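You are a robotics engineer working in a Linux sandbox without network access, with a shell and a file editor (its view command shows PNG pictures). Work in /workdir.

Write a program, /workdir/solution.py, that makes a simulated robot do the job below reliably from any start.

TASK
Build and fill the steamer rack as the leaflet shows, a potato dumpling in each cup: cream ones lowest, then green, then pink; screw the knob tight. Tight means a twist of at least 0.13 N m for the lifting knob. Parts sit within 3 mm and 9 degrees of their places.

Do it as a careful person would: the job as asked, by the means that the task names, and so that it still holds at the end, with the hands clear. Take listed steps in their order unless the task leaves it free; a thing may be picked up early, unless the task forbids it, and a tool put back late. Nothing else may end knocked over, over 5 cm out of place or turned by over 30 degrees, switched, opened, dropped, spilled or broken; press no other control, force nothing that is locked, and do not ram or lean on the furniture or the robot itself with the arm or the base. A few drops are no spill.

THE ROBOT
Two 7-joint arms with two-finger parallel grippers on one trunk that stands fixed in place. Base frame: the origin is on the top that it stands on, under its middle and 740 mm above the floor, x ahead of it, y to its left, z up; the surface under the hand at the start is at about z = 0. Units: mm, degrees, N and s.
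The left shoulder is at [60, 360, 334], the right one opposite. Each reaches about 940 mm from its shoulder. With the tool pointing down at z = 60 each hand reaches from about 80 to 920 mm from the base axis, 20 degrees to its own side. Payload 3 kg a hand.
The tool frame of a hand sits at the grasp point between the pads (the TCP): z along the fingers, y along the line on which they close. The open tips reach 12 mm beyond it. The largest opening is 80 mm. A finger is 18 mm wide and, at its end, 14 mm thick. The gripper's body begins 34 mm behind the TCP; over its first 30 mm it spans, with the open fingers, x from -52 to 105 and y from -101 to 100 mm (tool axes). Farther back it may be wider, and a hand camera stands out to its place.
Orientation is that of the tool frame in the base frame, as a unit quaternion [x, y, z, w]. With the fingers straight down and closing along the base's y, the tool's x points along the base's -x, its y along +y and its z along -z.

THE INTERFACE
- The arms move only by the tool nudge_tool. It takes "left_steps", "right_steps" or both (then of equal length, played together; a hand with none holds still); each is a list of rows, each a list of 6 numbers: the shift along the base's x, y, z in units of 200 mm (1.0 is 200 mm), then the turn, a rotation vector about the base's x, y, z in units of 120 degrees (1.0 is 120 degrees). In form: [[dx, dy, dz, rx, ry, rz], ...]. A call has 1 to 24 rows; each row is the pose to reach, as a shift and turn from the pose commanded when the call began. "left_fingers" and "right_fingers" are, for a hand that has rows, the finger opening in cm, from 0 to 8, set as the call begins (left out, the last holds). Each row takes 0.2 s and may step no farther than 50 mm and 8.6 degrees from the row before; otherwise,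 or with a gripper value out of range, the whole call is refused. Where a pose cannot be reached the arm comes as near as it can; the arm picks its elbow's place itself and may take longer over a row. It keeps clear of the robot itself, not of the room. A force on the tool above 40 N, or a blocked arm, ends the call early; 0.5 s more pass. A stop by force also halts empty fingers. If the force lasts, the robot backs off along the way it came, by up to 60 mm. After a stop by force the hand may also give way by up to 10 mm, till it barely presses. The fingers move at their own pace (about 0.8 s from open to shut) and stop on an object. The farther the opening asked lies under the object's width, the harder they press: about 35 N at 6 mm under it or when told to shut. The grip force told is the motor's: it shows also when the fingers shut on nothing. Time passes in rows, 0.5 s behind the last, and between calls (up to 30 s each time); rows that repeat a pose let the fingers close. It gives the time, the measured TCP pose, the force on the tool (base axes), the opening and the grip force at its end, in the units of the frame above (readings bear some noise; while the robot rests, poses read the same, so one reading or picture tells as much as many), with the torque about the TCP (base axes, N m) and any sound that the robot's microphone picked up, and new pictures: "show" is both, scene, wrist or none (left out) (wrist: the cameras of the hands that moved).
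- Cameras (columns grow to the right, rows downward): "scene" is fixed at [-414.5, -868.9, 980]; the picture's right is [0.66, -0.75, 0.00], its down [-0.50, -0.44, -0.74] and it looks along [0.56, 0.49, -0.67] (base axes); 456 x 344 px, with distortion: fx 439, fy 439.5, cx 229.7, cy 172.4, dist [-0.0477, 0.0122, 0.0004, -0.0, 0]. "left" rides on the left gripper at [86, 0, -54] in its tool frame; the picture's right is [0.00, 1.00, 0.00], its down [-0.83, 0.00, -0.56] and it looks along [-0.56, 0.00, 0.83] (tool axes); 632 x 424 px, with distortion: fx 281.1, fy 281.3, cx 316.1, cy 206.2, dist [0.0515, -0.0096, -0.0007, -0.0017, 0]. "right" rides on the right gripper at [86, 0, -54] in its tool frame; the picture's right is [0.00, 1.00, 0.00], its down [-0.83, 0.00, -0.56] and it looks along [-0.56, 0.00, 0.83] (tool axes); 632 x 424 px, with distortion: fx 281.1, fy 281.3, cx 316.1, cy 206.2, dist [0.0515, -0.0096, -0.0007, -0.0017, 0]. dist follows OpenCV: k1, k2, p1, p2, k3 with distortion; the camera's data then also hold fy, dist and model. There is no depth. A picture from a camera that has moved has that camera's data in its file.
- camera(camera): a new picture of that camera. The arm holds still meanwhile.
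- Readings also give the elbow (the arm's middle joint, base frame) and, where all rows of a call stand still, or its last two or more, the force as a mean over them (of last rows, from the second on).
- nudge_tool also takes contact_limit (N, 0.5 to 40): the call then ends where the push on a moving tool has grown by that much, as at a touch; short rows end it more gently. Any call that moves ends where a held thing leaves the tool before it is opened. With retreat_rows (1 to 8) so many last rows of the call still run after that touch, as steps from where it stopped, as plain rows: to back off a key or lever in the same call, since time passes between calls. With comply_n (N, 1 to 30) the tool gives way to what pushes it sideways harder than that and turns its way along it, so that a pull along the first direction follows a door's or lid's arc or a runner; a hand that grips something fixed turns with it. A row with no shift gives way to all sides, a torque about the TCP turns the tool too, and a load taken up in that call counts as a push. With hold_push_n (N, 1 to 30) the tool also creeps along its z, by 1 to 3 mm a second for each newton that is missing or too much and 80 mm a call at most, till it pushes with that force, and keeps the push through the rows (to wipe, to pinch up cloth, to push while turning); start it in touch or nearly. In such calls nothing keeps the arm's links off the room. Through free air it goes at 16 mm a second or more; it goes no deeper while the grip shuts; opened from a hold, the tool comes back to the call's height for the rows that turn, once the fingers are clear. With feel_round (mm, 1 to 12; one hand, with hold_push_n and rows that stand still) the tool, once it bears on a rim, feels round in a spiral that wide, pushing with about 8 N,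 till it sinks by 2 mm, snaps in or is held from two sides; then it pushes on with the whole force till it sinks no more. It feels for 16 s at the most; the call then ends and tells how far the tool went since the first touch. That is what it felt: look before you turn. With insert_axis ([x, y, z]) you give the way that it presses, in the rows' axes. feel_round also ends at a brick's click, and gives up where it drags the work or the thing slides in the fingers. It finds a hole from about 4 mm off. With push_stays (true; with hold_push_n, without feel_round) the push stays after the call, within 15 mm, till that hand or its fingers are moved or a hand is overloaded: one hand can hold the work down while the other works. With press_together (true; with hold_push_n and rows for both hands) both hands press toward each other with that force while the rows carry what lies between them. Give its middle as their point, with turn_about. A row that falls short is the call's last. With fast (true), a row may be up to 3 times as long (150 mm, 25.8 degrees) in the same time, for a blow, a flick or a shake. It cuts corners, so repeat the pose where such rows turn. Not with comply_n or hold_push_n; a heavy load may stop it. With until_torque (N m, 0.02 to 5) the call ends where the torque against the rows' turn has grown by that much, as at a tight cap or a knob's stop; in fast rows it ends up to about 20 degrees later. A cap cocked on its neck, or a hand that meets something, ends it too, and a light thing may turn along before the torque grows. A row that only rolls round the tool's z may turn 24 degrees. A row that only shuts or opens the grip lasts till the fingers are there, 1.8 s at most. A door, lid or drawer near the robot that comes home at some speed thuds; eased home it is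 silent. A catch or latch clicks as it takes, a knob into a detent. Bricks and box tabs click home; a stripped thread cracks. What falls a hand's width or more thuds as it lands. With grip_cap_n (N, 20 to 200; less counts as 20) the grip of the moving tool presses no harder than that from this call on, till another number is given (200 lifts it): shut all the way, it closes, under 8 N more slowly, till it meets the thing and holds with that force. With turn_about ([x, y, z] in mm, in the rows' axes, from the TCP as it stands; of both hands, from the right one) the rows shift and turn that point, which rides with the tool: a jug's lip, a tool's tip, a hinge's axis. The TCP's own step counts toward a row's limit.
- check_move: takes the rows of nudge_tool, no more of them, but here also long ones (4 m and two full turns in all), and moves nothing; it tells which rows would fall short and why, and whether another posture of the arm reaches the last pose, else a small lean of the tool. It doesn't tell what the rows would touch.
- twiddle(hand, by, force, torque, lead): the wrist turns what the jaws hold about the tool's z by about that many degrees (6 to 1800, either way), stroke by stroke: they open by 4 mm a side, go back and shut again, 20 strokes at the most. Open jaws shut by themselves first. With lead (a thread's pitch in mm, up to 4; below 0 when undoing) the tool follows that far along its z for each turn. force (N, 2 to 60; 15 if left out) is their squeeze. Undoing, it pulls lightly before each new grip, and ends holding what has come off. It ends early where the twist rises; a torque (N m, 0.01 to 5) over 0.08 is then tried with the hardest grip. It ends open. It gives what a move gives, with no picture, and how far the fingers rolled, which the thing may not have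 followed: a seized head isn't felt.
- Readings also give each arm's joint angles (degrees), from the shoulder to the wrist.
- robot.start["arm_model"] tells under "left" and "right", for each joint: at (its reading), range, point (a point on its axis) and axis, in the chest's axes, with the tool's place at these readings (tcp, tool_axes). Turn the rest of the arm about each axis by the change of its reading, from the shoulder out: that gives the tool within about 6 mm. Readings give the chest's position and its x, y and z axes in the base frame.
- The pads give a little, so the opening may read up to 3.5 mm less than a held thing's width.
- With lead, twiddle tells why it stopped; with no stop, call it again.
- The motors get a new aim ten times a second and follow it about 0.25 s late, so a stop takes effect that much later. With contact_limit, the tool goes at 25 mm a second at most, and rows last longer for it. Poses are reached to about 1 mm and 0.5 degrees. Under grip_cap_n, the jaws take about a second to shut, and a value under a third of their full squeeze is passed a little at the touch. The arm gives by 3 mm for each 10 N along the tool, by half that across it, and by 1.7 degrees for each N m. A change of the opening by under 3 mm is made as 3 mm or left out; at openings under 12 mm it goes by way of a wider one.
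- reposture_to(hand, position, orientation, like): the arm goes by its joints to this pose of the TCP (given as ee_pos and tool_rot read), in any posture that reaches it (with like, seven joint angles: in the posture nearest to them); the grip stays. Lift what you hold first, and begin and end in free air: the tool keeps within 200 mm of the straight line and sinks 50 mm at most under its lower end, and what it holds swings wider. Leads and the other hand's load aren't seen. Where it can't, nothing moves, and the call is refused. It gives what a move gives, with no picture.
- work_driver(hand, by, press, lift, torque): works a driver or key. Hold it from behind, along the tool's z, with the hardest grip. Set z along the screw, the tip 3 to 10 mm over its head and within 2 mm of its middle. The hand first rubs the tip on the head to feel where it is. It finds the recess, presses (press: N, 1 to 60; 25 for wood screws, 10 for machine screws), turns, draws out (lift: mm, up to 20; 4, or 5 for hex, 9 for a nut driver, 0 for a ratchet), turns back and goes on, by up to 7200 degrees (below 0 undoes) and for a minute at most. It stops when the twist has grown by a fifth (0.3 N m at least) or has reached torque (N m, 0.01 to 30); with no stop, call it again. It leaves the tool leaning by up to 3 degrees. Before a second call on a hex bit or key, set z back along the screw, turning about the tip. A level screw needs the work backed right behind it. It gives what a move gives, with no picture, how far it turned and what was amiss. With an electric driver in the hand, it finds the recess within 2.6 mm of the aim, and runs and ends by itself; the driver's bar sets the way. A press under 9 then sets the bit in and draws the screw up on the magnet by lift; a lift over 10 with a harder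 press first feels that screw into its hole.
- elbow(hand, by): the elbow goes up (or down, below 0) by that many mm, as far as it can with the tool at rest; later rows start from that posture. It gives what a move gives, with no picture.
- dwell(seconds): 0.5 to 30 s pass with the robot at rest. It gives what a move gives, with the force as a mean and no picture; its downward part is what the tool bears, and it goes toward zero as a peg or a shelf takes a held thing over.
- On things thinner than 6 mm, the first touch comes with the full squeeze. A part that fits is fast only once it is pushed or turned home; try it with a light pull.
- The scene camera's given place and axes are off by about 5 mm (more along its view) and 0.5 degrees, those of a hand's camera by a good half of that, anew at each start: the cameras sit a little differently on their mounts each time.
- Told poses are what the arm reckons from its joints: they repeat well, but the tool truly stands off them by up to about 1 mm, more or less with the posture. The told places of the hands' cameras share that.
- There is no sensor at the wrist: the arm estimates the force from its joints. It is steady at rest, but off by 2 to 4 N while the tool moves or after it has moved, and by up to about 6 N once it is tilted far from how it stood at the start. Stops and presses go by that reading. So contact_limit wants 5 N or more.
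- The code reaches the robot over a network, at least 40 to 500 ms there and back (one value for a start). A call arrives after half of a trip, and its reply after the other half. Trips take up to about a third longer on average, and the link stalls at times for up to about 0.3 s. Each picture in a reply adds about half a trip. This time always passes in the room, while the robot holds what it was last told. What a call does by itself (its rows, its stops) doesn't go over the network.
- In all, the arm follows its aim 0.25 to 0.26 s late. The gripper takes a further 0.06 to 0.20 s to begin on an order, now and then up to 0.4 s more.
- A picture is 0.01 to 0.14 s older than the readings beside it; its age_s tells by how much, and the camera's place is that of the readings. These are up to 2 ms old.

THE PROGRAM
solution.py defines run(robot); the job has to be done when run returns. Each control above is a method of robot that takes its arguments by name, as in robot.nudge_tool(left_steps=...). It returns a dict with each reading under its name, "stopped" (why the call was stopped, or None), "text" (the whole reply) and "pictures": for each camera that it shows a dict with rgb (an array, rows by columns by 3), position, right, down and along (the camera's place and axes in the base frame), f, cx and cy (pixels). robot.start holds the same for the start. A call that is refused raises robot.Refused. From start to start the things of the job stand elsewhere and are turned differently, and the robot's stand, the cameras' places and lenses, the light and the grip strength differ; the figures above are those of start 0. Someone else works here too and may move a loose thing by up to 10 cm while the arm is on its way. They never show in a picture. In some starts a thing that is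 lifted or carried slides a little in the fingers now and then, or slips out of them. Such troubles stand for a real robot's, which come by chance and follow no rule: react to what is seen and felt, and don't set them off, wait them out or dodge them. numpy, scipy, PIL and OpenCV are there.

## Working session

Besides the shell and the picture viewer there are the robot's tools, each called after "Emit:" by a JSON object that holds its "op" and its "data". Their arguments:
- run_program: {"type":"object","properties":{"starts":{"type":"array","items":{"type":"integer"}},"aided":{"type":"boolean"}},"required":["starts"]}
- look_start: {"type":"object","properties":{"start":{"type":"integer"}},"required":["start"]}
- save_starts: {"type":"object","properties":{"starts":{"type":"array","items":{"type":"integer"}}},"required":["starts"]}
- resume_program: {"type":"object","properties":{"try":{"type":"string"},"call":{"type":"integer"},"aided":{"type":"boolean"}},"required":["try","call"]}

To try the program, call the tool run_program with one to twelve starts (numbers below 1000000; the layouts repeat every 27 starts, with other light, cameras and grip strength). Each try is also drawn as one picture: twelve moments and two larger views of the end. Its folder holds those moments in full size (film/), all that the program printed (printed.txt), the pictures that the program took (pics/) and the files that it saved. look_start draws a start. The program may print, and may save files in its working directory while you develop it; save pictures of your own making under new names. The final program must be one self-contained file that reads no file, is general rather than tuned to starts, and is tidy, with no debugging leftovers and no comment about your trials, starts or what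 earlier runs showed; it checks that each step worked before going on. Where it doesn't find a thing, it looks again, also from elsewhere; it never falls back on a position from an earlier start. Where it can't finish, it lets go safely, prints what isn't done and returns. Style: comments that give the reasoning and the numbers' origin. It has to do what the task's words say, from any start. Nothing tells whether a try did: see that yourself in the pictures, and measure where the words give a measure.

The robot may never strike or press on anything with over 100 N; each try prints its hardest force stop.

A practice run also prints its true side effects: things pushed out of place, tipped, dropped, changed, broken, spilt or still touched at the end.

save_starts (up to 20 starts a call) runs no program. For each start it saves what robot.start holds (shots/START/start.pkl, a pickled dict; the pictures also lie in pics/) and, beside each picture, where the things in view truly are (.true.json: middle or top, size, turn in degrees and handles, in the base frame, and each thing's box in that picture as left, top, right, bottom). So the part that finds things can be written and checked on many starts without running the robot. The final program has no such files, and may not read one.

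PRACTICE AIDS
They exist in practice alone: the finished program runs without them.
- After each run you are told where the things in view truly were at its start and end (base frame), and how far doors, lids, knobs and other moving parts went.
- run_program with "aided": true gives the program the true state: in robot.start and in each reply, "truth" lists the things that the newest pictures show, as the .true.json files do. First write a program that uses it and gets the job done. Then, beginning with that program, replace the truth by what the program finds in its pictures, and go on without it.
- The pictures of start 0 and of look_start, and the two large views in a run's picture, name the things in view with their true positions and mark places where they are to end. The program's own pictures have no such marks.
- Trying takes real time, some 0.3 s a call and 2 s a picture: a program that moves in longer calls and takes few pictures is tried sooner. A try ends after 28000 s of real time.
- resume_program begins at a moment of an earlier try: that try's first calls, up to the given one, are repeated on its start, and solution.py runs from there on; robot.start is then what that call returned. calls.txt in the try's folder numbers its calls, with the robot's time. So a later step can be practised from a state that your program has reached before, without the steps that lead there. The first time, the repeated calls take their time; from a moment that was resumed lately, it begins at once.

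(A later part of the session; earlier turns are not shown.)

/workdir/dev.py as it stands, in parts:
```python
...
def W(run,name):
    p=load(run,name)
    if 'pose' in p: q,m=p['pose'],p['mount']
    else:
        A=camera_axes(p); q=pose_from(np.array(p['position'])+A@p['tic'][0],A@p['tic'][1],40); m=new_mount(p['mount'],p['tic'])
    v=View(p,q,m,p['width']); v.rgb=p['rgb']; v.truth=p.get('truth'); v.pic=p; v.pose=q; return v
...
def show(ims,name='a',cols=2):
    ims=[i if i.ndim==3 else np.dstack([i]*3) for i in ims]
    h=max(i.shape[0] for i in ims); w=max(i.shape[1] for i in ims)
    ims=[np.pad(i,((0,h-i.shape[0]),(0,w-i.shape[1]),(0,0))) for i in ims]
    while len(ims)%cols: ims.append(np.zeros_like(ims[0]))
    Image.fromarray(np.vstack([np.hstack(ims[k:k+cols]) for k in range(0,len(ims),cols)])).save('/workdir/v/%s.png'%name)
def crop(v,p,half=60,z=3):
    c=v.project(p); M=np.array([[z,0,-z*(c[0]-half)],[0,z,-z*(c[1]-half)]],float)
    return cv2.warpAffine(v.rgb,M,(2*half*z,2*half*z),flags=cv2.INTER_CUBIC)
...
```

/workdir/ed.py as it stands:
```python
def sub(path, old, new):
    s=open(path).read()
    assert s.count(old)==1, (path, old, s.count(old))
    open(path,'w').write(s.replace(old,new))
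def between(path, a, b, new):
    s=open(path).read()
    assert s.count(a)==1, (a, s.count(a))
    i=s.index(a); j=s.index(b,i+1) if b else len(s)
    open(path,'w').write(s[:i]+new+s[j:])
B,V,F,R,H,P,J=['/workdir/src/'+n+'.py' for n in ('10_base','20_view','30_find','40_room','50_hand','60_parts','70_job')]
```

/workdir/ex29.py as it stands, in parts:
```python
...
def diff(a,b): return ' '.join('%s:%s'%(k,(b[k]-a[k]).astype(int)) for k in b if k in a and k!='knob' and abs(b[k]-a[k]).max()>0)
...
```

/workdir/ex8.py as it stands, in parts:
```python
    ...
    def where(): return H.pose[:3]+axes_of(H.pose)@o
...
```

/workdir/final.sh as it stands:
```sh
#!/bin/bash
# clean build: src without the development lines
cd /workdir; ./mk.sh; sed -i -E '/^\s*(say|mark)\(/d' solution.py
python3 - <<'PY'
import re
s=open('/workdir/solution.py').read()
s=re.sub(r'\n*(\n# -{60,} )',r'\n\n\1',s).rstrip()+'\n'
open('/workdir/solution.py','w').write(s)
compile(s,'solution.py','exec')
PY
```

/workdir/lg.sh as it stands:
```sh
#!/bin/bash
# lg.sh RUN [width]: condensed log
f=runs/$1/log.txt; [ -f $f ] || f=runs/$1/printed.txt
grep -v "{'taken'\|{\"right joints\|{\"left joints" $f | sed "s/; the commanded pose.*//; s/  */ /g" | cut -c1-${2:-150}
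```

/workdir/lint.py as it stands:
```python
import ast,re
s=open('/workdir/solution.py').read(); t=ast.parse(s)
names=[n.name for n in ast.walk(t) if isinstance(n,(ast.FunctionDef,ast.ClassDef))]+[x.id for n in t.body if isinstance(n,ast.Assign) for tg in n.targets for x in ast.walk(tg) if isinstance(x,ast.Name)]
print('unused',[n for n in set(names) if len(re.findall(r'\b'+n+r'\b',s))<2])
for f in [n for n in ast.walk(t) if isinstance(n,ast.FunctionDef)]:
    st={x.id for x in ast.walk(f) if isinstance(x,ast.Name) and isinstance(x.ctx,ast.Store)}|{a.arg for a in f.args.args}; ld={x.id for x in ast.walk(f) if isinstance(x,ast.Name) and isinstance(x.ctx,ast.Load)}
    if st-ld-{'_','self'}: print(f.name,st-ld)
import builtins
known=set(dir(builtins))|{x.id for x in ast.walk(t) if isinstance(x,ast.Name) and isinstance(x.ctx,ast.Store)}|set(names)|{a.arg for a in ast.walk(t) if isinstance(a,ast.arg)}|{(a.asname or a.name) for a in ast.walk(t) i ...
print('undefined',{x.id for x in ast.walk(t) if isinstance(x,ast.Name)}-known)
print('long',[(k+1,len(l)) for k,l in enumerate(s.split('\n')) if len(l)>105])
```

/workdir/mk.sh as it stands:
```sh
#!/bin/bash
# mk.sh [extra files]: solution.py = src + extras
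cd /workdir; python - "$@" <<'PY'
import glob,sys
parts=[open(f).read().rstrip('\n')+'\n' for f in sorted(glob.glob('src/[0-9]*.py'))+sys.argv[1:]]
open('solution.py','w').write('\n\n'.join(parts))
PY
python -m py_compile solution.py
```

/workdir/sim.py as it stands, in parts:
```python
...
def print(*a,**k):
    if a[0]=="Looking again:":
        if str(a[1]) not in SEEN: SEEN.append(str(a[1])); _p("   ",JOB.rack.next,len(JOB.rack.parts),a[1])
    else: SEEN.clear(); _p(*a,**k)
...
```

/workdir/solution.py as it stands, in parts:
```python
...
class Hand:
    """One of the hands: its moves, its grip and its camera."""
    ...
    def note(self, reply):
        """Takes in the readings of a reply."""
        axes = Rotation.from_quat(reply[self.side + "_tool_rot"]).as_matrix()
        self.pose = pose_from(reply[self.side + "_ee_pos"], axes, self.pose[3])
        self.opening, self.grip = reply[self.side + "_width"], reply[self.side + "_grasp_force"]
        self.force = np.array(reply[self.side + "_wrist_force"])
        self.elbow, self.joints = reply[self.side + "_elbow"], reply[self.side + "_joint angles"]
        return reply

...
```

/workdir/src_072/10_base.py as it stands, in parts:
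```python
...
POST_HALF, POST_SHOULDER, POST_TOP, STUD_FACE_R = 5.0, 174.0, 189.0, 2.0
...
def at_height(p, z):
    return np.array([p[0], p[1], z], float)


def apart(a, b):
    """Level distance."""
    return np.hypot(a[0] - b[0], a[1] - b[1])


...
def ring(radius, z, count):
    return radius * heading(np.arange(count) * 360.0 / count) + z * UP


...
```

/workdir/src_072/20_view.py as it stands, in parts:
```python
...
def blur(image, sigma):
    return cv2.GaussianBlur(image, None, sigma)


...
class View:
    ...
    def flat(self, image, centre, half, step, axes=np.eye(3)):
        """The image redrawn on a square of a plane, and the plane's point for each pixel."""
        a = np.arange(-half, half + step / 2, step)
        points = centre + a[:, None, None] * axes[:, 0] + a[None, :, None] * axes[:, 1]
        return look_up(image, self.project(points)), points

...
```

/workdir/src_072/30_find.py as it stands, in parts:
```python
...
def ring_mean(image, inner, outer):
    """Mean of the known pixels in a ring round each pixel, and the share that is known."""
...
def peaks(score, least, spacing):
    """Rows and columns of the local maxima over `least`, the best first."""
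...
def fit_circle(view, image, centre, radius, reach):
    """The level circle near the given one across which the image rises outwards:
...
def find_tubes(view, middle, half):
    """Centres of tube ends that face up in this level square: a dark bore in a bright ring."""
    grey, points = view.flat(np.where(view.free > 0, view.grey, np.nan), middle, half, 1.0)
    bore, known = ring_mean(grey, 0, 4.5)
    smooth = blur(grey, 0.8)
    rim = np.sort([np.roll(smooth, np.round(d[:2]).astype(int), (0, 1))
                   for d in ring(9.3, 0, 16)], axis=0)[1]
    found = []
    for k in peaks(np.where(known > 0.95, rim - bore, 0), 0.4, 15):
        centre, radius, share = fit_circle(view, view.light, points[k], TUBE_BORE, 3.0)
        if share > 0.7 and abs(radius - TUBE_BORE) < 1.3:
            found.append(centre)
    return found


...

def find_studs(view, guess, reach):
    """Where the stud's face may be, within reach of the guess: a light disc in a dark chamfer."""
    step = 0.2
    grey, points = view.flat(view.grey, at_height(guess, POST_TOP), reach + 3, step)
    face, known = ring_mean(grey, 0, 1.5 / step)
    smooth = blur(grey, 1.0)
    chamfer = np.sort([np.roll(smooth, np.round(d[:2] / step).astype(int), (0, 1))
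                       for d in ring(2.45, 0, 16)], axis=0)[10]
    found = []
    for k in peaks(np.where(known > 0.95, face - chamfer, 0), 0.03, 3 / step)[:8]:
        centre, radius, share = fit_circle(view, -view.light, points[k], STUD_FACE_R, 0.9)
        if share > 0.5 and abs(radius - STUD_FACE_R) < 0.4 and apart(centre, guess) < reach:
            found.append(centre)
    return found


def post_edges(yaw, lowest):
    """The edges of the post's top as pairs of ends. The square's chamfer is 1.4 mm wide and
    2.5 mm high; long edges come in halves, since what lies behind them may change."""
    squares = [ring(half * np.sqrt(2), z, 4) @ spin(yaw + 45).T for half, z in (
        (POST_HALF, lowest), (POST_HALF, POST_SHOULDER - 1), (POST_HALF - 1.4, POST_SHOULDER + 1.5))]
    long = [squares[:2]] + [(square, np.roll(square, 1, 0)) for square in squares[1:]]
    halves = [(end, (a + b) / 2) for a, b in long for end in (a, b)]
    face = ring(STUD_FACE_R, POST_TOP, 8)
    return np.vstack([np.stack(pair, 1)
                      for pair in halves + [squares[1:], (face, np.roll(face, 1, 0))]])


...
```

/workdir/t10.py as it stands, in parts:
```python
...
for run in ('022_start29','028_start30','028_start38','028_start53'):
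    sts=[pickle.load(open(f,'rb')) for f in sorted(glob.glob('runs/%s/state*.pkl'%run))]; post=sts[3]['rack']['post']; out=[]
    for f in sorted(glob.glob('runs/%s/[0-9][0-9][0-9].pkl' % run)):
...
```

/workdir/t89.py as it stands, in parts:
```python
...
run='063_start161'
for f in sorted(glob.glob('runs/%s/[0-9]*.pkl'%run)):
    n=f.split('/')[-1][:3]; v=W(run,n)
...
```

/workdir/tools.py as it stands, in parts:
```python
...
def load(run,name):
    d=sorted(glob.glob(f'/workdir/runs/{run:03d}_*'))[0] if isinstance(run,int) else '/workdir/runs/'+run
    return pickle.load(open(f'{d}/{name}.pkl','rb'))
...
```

```bash
cd /workdir; for s in 189 191; do ./lg.sh 072_start$s 130 | grep -B9 -A26 "stud does not show" | grep -v "square\|in cup\|cups" | head -34; echo; done
```

```text
 grip [547.3 165.06 19.5 105. -35. 0. ] [-0.4 0.24 -0.4 ] 24.1 38.0
 in hand [-0.45 0.3 0. ] [-0. 0. -0.6]
 lowest [ 388.3 -199.66 181.1 61.92 -34.76 0.2 ] 0
 in hand [0. 0.15 0. ] [-0. -0. 1.24]
 in hand [ 0. -0.15 0. ] [ 0. 0. -1.34]
 stud [] [ 0.19 0.31 177. ]
Looking again: the stud does not show in the hole
# 25 lid call 828 pic 183 t 1257.1 cpu 96
 aside [220.75 81.66 0. ] 80.0 [220.74 81.64 19.4 70. -35. 0. ] 11.0
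 post [ 0.1 -0.1 0. ] 0.17
 lid [-9.91 -6.46 13.81] 1.38
 lumps knob 0.8 1.0 [ 496. -400. 0.]
# 26 lid call 878 pic 195 t 1323.1 cpu 102
 inspected knob [ 499.11 -398.76 13.61] [ 3.11 1.24 -2.39] 0.0 3.17 196 197 198
 post [-0.2 0.1 0. ] -0.2
 seen lid [221.02 81.04 12. ] [ 1.05 1.05 12. ] 33.6
 grip [221.02 81.04 19.5 65. -35. 0. ] [0.68 0.46 0.3 ] 24.0 37.9
 in hand [0.6 0.15 0. ] [-0. -0. -0.4]
 lowest [ 388.49 -199.71 181.8 -32.25 -35.01 0.18] 0
 in hand [ 0. 0. -0.] [ 0. 0. -0.32]
 in hand [0. 0. 0.] [ 0. -0. 0.6]
 stud [array([ 0.49, -0.32, 189. ])] [ 0.48 0.28 176.8 ]
 in hand [0. 0.15 0. ] [-0. -0. -0.]
 wiggled [ 0.19 -0.04 167.8 ] [-0.4 0.8 1. ]

 grip [451.85 176.46 19.5 85. -35. 0. ] [0.05 0.24 0.1 ] 24.0 39.9
 in hand [0.15 0.15 0. ] [-0. 0. 0.2]
 lowest [ 396.83 -217.81 181.6 97.74 -35.03 0.17] 0
 in hand [-0.15 0. 0. ] [ 0. -0. -0.8]
 in hand [0.15 0. 0. ] [-0. 0. 1.03]
 stud [] [ 0.13 -0.18 176.7 ]
Looking again: the stud does not show in the hole
# 21 lid call 732 pic 151 t 1192.6 cpu 73
 aside [220.75 81.66 0. ] 80.0 [220.64 81.78 19.74 70. -35. 0. ] 11.0
 post [ 0. -0.1 0. ] 0.16
 lid [-12.98 -5.64 18.39] 1.3
 lumps knob 0.8 0.99 [ 506. -522. 0.]
# 22 lid call 782 pic 163 t 1263.2 cpu 78
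 inspected knob [ 502.17 -520.44 13.53] [-3.83 1.56 -2.47] 0.0 3.22 164 165 166
 post [-0.1 0.2 0. ] -0.18
 seen lid [220.07 81.75 12. ] [ 0.4 0.1 12. ] 84.2
 grip [220.07 81.75 19.5 65. -35. 0. ] [-0.07 0.45 0.2 ] 24.0 39.7
 in hand [0. 0.45 0. ] [-0. -0. 0.25]
 lowest [ 396.82 -217.72 181.7 2.48 -34.63 -0.48] 0
 in hand [0. 0. 0.] [ 0. -0. -0.33]
 in hand [0. 0. 0.] [-0. 0. 0.04]
 stud [array([ 0.31, -0.5 , 189. ])] [ -0.35 0.33 176.6 ]
 in hand [0. 0. 0.] [-0. 0. 0.57]
 wiggled [ 0.21 0.06 167.7 ] [ 0. -0.3 0.5]
```

```bash
cd /workdir; cat > t105.py <<'E'
from dev import *
ims=[]
for r,ns,k in (('072_start189',(183,204),25),('072_start191',(151,172),21)):
    st=pickle.load(open('runs/%s/state%02d.pkl'%(r,k),'rb')); post=st['rack']['post']
    for n in ns:
        for m in range(n,n+3):
            v=W(r,'%03d'%m)
            if abs(v.tcp[2]-196.5)<2: break
        s=find_studs(v,post,2.5); print(r,m,v.pose,[x-post for x in s])
        ims.append(crop(v,at_height(post,189),30,5))
show(ims,cols=4)
E
python3 t105.py
```

```text
072_start189 183 [ 388.5  -199.4   196.1    61.02  -34.66    0.31] []
072_start189 205 [ 389.   -199.4   196.6   -32.25  -35.03    0.05] [array([  0.4 ,  -0.32, 189.  ])]
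072_start191 151 [ 397.   -218.    196.3    98.51  -34.98    0.3 ] []
072_start191 173 [ 396.5  -217.5   196.3     2.73  -34.7    -0.11] [array([  0.2 ,  -0.39, 189.  ])]
```

View /workdir/v/a.png

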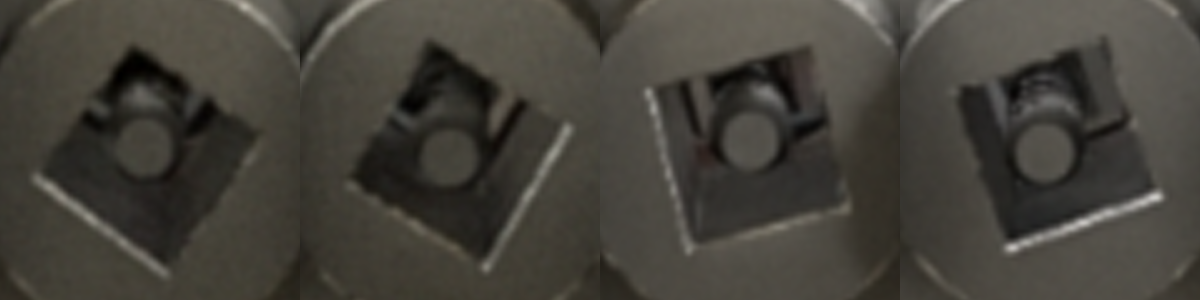

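```bash
cd /workdir; cat > t106.py <<'E'
from dev import *
def dbg(view, guess, reach):
    step = 0.2
    grey, points = view.flat(view.grey, at_height(guess, POST_TOP), reach + 3, step)
    face, known = ring_mean(grey, 0, 1.5 / step)
    smooth = blur(grey, 1.0)
    chamfer = np.sort([np.roll(smooth, np.round(d[:2] / step).astype(int), (0, 1)) for d in ring(2.45, 0, 16)], axis=0)[10]
    sc=np.where(known > 0.95, face - chamfer, 0)
    for k in peaks(sc, 0.03, 3 / step)[:8]:
        centre, radius, share = fit_circle(view, -view.light, points[k], STUD_FACE_R, 0.9)
        print('   ',round(float(sc[k]),2),points[k]-guess,centre-guess,round(radius,2),round(share,2))
for r,m,k in (('072_start189',183,25),('072_start189',205,25),('072_start191',151,21),('072_start191',173,21)):
    st=pickle.load(open('runs/%s/state%02d.pkl'%(r,k),'rb')); post=st['rack']['post']
    print(r,m); dbg(W(r,'%03d'%m),post,2.5)
E
python3 t106.py
```

```text
072_start189 183
    0.53 [ -1.1  -2.5 189. ] [ -0.98  -2.36 189.  ] 2.12 0.49
    0.19 [  4.3   2.9 189. ] [  4.27   1.99 189.  ] 2.0 0.47
    0.16 [ -3.7   4.3 189. ] [ -4.38   4.49 189.  ] 1.94 0.46
    0.05 [  3.1  -4.3 189. ] [  2.81  -3.97 189.  ] 1.61 0.53
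072_start189 205
    0.57 [  0.5  -0.5 189. ] [  0.4   -0.32 189.  ] 2.01 0.96
    0.33 [ -2.7   1.7 189. ] [ -2.99   1.97 189.  ] 1.54 0.56
    0.31 [ -3.9  -2.9 189. ] [ -3.52  -2.54 189.  ] 1.43 0.58
    0.22 [  4.3   1.9 189. ] [  4.49   1.95 189.  ] 2.05 0.32
    0.2 [ -1.1   4.3 189. ] [ -2.1    3.96 189.  ] 2.35 0.46
072_start191 151
    0.52 [ -0.5  -3.1 189. ] [ -0.25  -2.11 189.  ] 2.42 0.46
    0.18 [ -2.7   4.1 189. ] [ -2.33   3.21 189.  ] 2.11 0.44
    0.11 [  4.3   3.3 189. ] [  4.07   2.56 189.  ] 1.65 0.42
072_start191 173
    0.59 [  0.3  -0.5 189. ] [  0.2   -0.39 189.  ] 2.03 1.0
    0.38 [ -3.1  -0.5 189. ] [ -3.28  -0.34 189.  ] 2.04 0.61
    0.25 [  4.3   4.1 189. ] [  4.22   4.18 189.  ] 2.13 0.4
    0.16 [ -3.7   4.1 189. ] [ -3.91   4.21 189.  ] 1.58 0.32
```

```bash
cd /workdir; cat > e10.py <<'E'
from ed import *
sub(F,"""    found = []
    for k in peaks(np.where(known > 0.95, face - chamfer, 0), 0.03, 3 / step)[:8]:
        centre, radius, share = fit_circle(view, -view.light, points[k], STUD_FACE_R, 0.9)
""","""    likely = [points[k] for k in peaks(np.where(known > 0.95, face - chamfer, 0), 0.03, 3 / step)[:8]]
    found = []
    # A glint on the thread may outshine the face, so the guess itself is tried as well.
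    for start in [at_height(guess, POST_TOP), *likely]:
        centre, radius, share = fit_circle(view, -view.light, start, STUD_FACE_R, 0.9)
""")
E
cp src/30_find.py /tmp/find_old.py; python3 e10.py; python3 t105.py; cat > t107.py <<'E'
# old against new stud finder, on all stud pictures of a batch; and with a wrong guess
from dev import *
import re
new=find_studs
src=open('/tmp/find_old.py').read(); a=src.index('def find_studs'); exec(src[a:src.index('def post_edges')]); old=find_studs
n=0;diff=[];fp=[0,0];lost=[0,0]
for r in sorted(glob.glob('runs/072*'))[:12]:
    r=r[5:]
    sts=sorted(glob.glob('runs/%s/state*.pkl'%r)); post=pickle.load(open(sts[-1],'rb'))['rack']['post']
    for f in sorted(glob.glob('runs/%s/[0-9]*.pkl'%r)):
        p=pickle.load(open(f,'rb')); q=p['pose']
        if apart(q,post)<7 and 194<q[2]<203 and -57<q[4]<-24 and 20<p['width']<27:
            v=W(r,f[-7:-4]); o,w=old(v,post,2.5),new(v,post,2.5); n+=1
            lost[0]+=not o; lost[1]+=not w
            if o and w:
                b=lambda s:min(s,key=lambda x:apart(x,post)); diff.append(apart(b(o),b(w)))
            for d in ring(7,0,4):
                fp[0]+=bool(old(v,post+d,2.5)); fp[1]+=bool(new(v,post+d,2.5))
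print(n,'lost',lost,'false',fp,'diff',np.sort(diff)[-6:])
E
python3 t107.py
```

```text
072_start189 183 [ 388.5  -199.4   196.1    61.02  -34.66    0.31] [array([  0.29,  -0.36, 189.  ])]
072_start189 205 [ 389.   -199.4   196.6   -32.25  -35.03    0.05] [array([  0.42,  -0.31, 189.  ]), array([  0.4 ,  -0.32, 189.  ])]
072_start191 151 [ 397.   -218.    196.3    98.51  -34.98    0.3 ] [array([  0.13,  -0.62, 189.  ])]
072_start191 173 [ 396.5  -217.5   196.3     2.73  -34.7    -0.11] [array([  0.21,  -0.38, 189.  ]), array([  0.2 ,  -0.39, 189.  ])]
86 lost [1, 0] false [26, 70] diff [0.03 0.03 0.03 0.04 0.04 0.18]
```

```bash
cd /workdir; cat > t108.py <<'E'
from dev import *
src=open('src/30_find.py').read(); a=src.index('def find_studs'); code=src[a:src.index('def post_edges')].replace('found.append(centre)','found.append((share,radius,centre))').replace('share > 0.5','share > 0.3'); exec(code)
T=[];Fa=[]
for r in sorted(glob.glob('runs/072*'))[:12]+sorted(glob.glob('runs/070*'))[:12]:
    r=r[5:]
    sts=sorted(glob.glob('runs/%s/state*.pkl'%r)); post=pickle.load(open(sts[-1],'rb'))['rack']['post']
    for f in sorted(glob.glob('runs/%s/[0-9]*.pkl'%r)):
        p=pickle.load(open(f,'rb')); q=p['pose']
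        if apart(q,post)<7 and 194<q[2]<203 and -57<q[4]<-24 and 20<p['width']<27:
            v=W(r,f[-7:-4]); s=find_studs(v,post,2.5)
            T.append(max([x[0] for x in s if apart(x[2],post)<1.3],default=0))
            for d in ring(7,0,4): Fa.append(max([x[0] for x in find_studs(v,post+d,2.5)],default=0))
T=np.array(T);Fa=np.array(Fa); print(len(T),np.sort(T)[:25]); print([(t,(T>t).mean().round(3),(Fa>t).mean().round(3)) for t in (.5,.55,.6,.65,.7)])
E
python3 t108.py | cut -c1-400 | sed 's/np.float64//g'
```

```text
166 [0.82 0.83 0.88 0.88 0.89 0.89 0.9  0.9  0.9  0.9  0.9  0.92 0.92 0.92 0.92 0.92 0.92 0.92 0.92 0.92 0.93 0.93 0.93 0.93 0.93]
[(0.5, (1.0), (0.188)), (0.55, (1.0), (0.083)), (0.6, (1.0), (0.021)), (0.65, (1.0), (0.003)), (0.7, (1.0), (0.0))]
```

```bash
cd /workdir; python3 - <<'E'
from ed import *
sub(F,"if share > 0.5 and abs(radius - STUD_FACE_R) < 0.4","if share > 0.7 and abs(radius - STUD_FACE_R) < 0.4")
E
python3 t105.py | cut -c1-140; for s in 195 197; do ./lg.sh 072_start$s 130 | grep -B4 -A7 "no clear way\|not where it seemed" | grep -v "square\|in cup\|cups" | head -14; done; awk '$1>=386 && $1<=420 {printf "%d t%.0f p %.0f %.0f %.0f j %.0f %.0f %.0f %.0f %.0f %.0f %.0f\n",$1,$2,$3,$4,$5,$10,$11,$12,$13,$14,$15,$16}' runs/072_start195/arm.txt
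```

```text
072_start189 183 [ 388.5  -199.4   196.1    61.02  -34.66    0.31] [array([  0.29,  -0.36, 189.  ])]
072_start189 205 [ 389.   -199.4   196.6   -32.25  -35.03    0.05] [array([  0.42,  -0.31, 189.  ]), array([  0.4 ,  -0.32, 189.  ])]
072_start191 151 [ 397.   -218.    196.3    98.51  -34.98    0.3 ] [array([  0.13,  -0.62, 189.  ])]
072_start191 173 [ 396.5  -217.5   196.3     2.73  -34.7    -0.11] [array([  0.21,  -0.38, 189.  ]), array([  0.2 ,  -0.39, 189.  ])]
 wiggled [ 0.38 -0.17 167.59] [-1.5 0. -0.1]
 lowered [-0.62 -0.07 73.69] [-2. 0.5 0.2]
 seated [-0.39 0.33 0.09] 0.06 0.09
# 11 tube call 389 pic 85 t 597.9 cpu 49
Looking again: there is no clear way
# 12 tube call 416 pic 85 t 606.3 cpu 50
 post [-0.1 0.2 0. ] -0.18
 wall 0.01
 lumps knob 0.8 1.0 [ 494. -400. 0.]
# 13 tube call 441 pic 93 t 634.6 cpu 54
 inspected knob [ 498.06 -398.58 13.28] [ 4.06 1.42 -2.72] 0.0 3.35 094 095 096
 lumps knob 0.8 0.98 [ 458. -216. 0.]
 post [ 1. -0.8 0. ] -8.21
# 0 tray call 30 pic 9 t 37.5 cpu 7
 inspected knob [ 445.76 -204.8 25.11] [-12.24 11.2 9.11] 180.0 2.95 010 011 012
Looking again: the knob is not where it seemed to be
# 1 tray call 43 pic 12 t 58.8 cpu 9
 post [-0.2 -0.2 0. ] 0.2
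 seated
 lumps knob 0.8 1.0 [ 442. -284. 0.]
# 2 tray call 71 pic 20 t 88.2 cpu 14
 inspected knob [ 441.41 -280.3 13.78] [-0.59 3.7 -2.22] 0.0 3.14 021 022 023
 stand [ 343.43 -199.6 0. ] [ 361.74 -192.74 0. ] 37.01 14.72 [ 343.43 -199.6 168. 81.99 0. 0. ] 5.99
386 t595 p 391 -198 96 j 42 22 -16 129 5 75 -5
388 t598 p 427 -151 244 j 46 1 -11 129 -12 78 -19
390 t600 p 427 -151 244 j 46 1 -11 129 -12 78 -19
403 t604 p 427 -151 349 j 45 -5 -10 120 -13 93 -21
404 t606 p 450 -330 400 j 15 -18 -7 125 -6 92 -11
418 t611 p 408 -162 311 j 28 -6 8 127 -12 89 -21
```

```bash
cd /workdir; ./final.sh; python3 lint.py; wc solution.py; python3 - <<'E'
import ast
t=ast.parse(open('solution.py').read())
for f in ast.walk(t):
    if isinstance(f,ast.FunctionDef):
        st={n.id for n in ast.walk(f) if isinstance(n,ast.Name) and isinstance(n.ctx,ast.Store)}|{a.arg for a in f.args.args}
        ld={n.id for n in ast.walk(f) if isinstance(n,ast.Name) and isinstance(n.ctx,ast.Load)}
        u=st-ld-{'_','self'}
        if u: print(f.name,u)
attrs_s={n.attr for n in ast.walk(t) if isinstance(n,ast.Attribute) and isinstance(n.ctx,ast.Store)}
attrs_l={n.attr for n in ast.walk(t) if isinstance(n,ast.Attribute) and isinstance(n.ctx,ast.Load)}
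print('attrs never read',attrs_s-attrs_l)
meth={f.name for c in ast.walk(t) if isinstance(c,ast.ClassDef) for f in c.body if isinstance(f,ast.FunctionDef)}
print('methods unused',meth-attrs_l)
E
grep -n -i "open(\|pickle\|truth\|say(\|mark(\|print(\|debug\|trial\|start [0-9]\|earlier\|\.name\b" solution.py; grep -n "^$" solution.py | awk -F: 'NR>2 && $1==p+1 && p==pp+1 {print "3 blank lines at",$1} {pp=p;p=$1}'
```

```text
unused []
undefined set()
long []
  2449  15377 122257 solution.py
attrs never read {'force', 'grip'}
methods unused {'__init__'}
2425:                print("Looking again:", trouble)
2449:        print("Not done: the leaflet's steps from the", name_of(job.rack.next), "on.")
```

```bash
cd /workdir; python3 - <<'E'
from ed import *
sub(H,"""        self.opening, self.grip = reply[self.side + "_width"], reply[self.side + "_grasp_force"]
        self.force = np.array(reply[self.side + "_wrist_force"])
""","""        self.opening = reply[self.side + "_width"]
""")
open('dbg.py','a').write('''
_note0=Hand.note
def _note(self,reply):
    self.grip=reply[self.side+"_grasp_force"]; self.force=np.array(reply[self.side+"_wrist_force"])
    return _note0(self,reply)
Hand.note=_note
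''')
E
./final.sh; python3 lint.py; python3 -c "import solution; print('ok')"; grep -n "\.grip\b\|\.force\b" solution.py; cp solution.py final_073.py; rm -rf src_073; cp -r src src_073; md5sum solution.py
```

```text
unused []
undefined set()
long []
ok
756d1e8f88e7d75d6583c24245ac7cbb  solution.py
```

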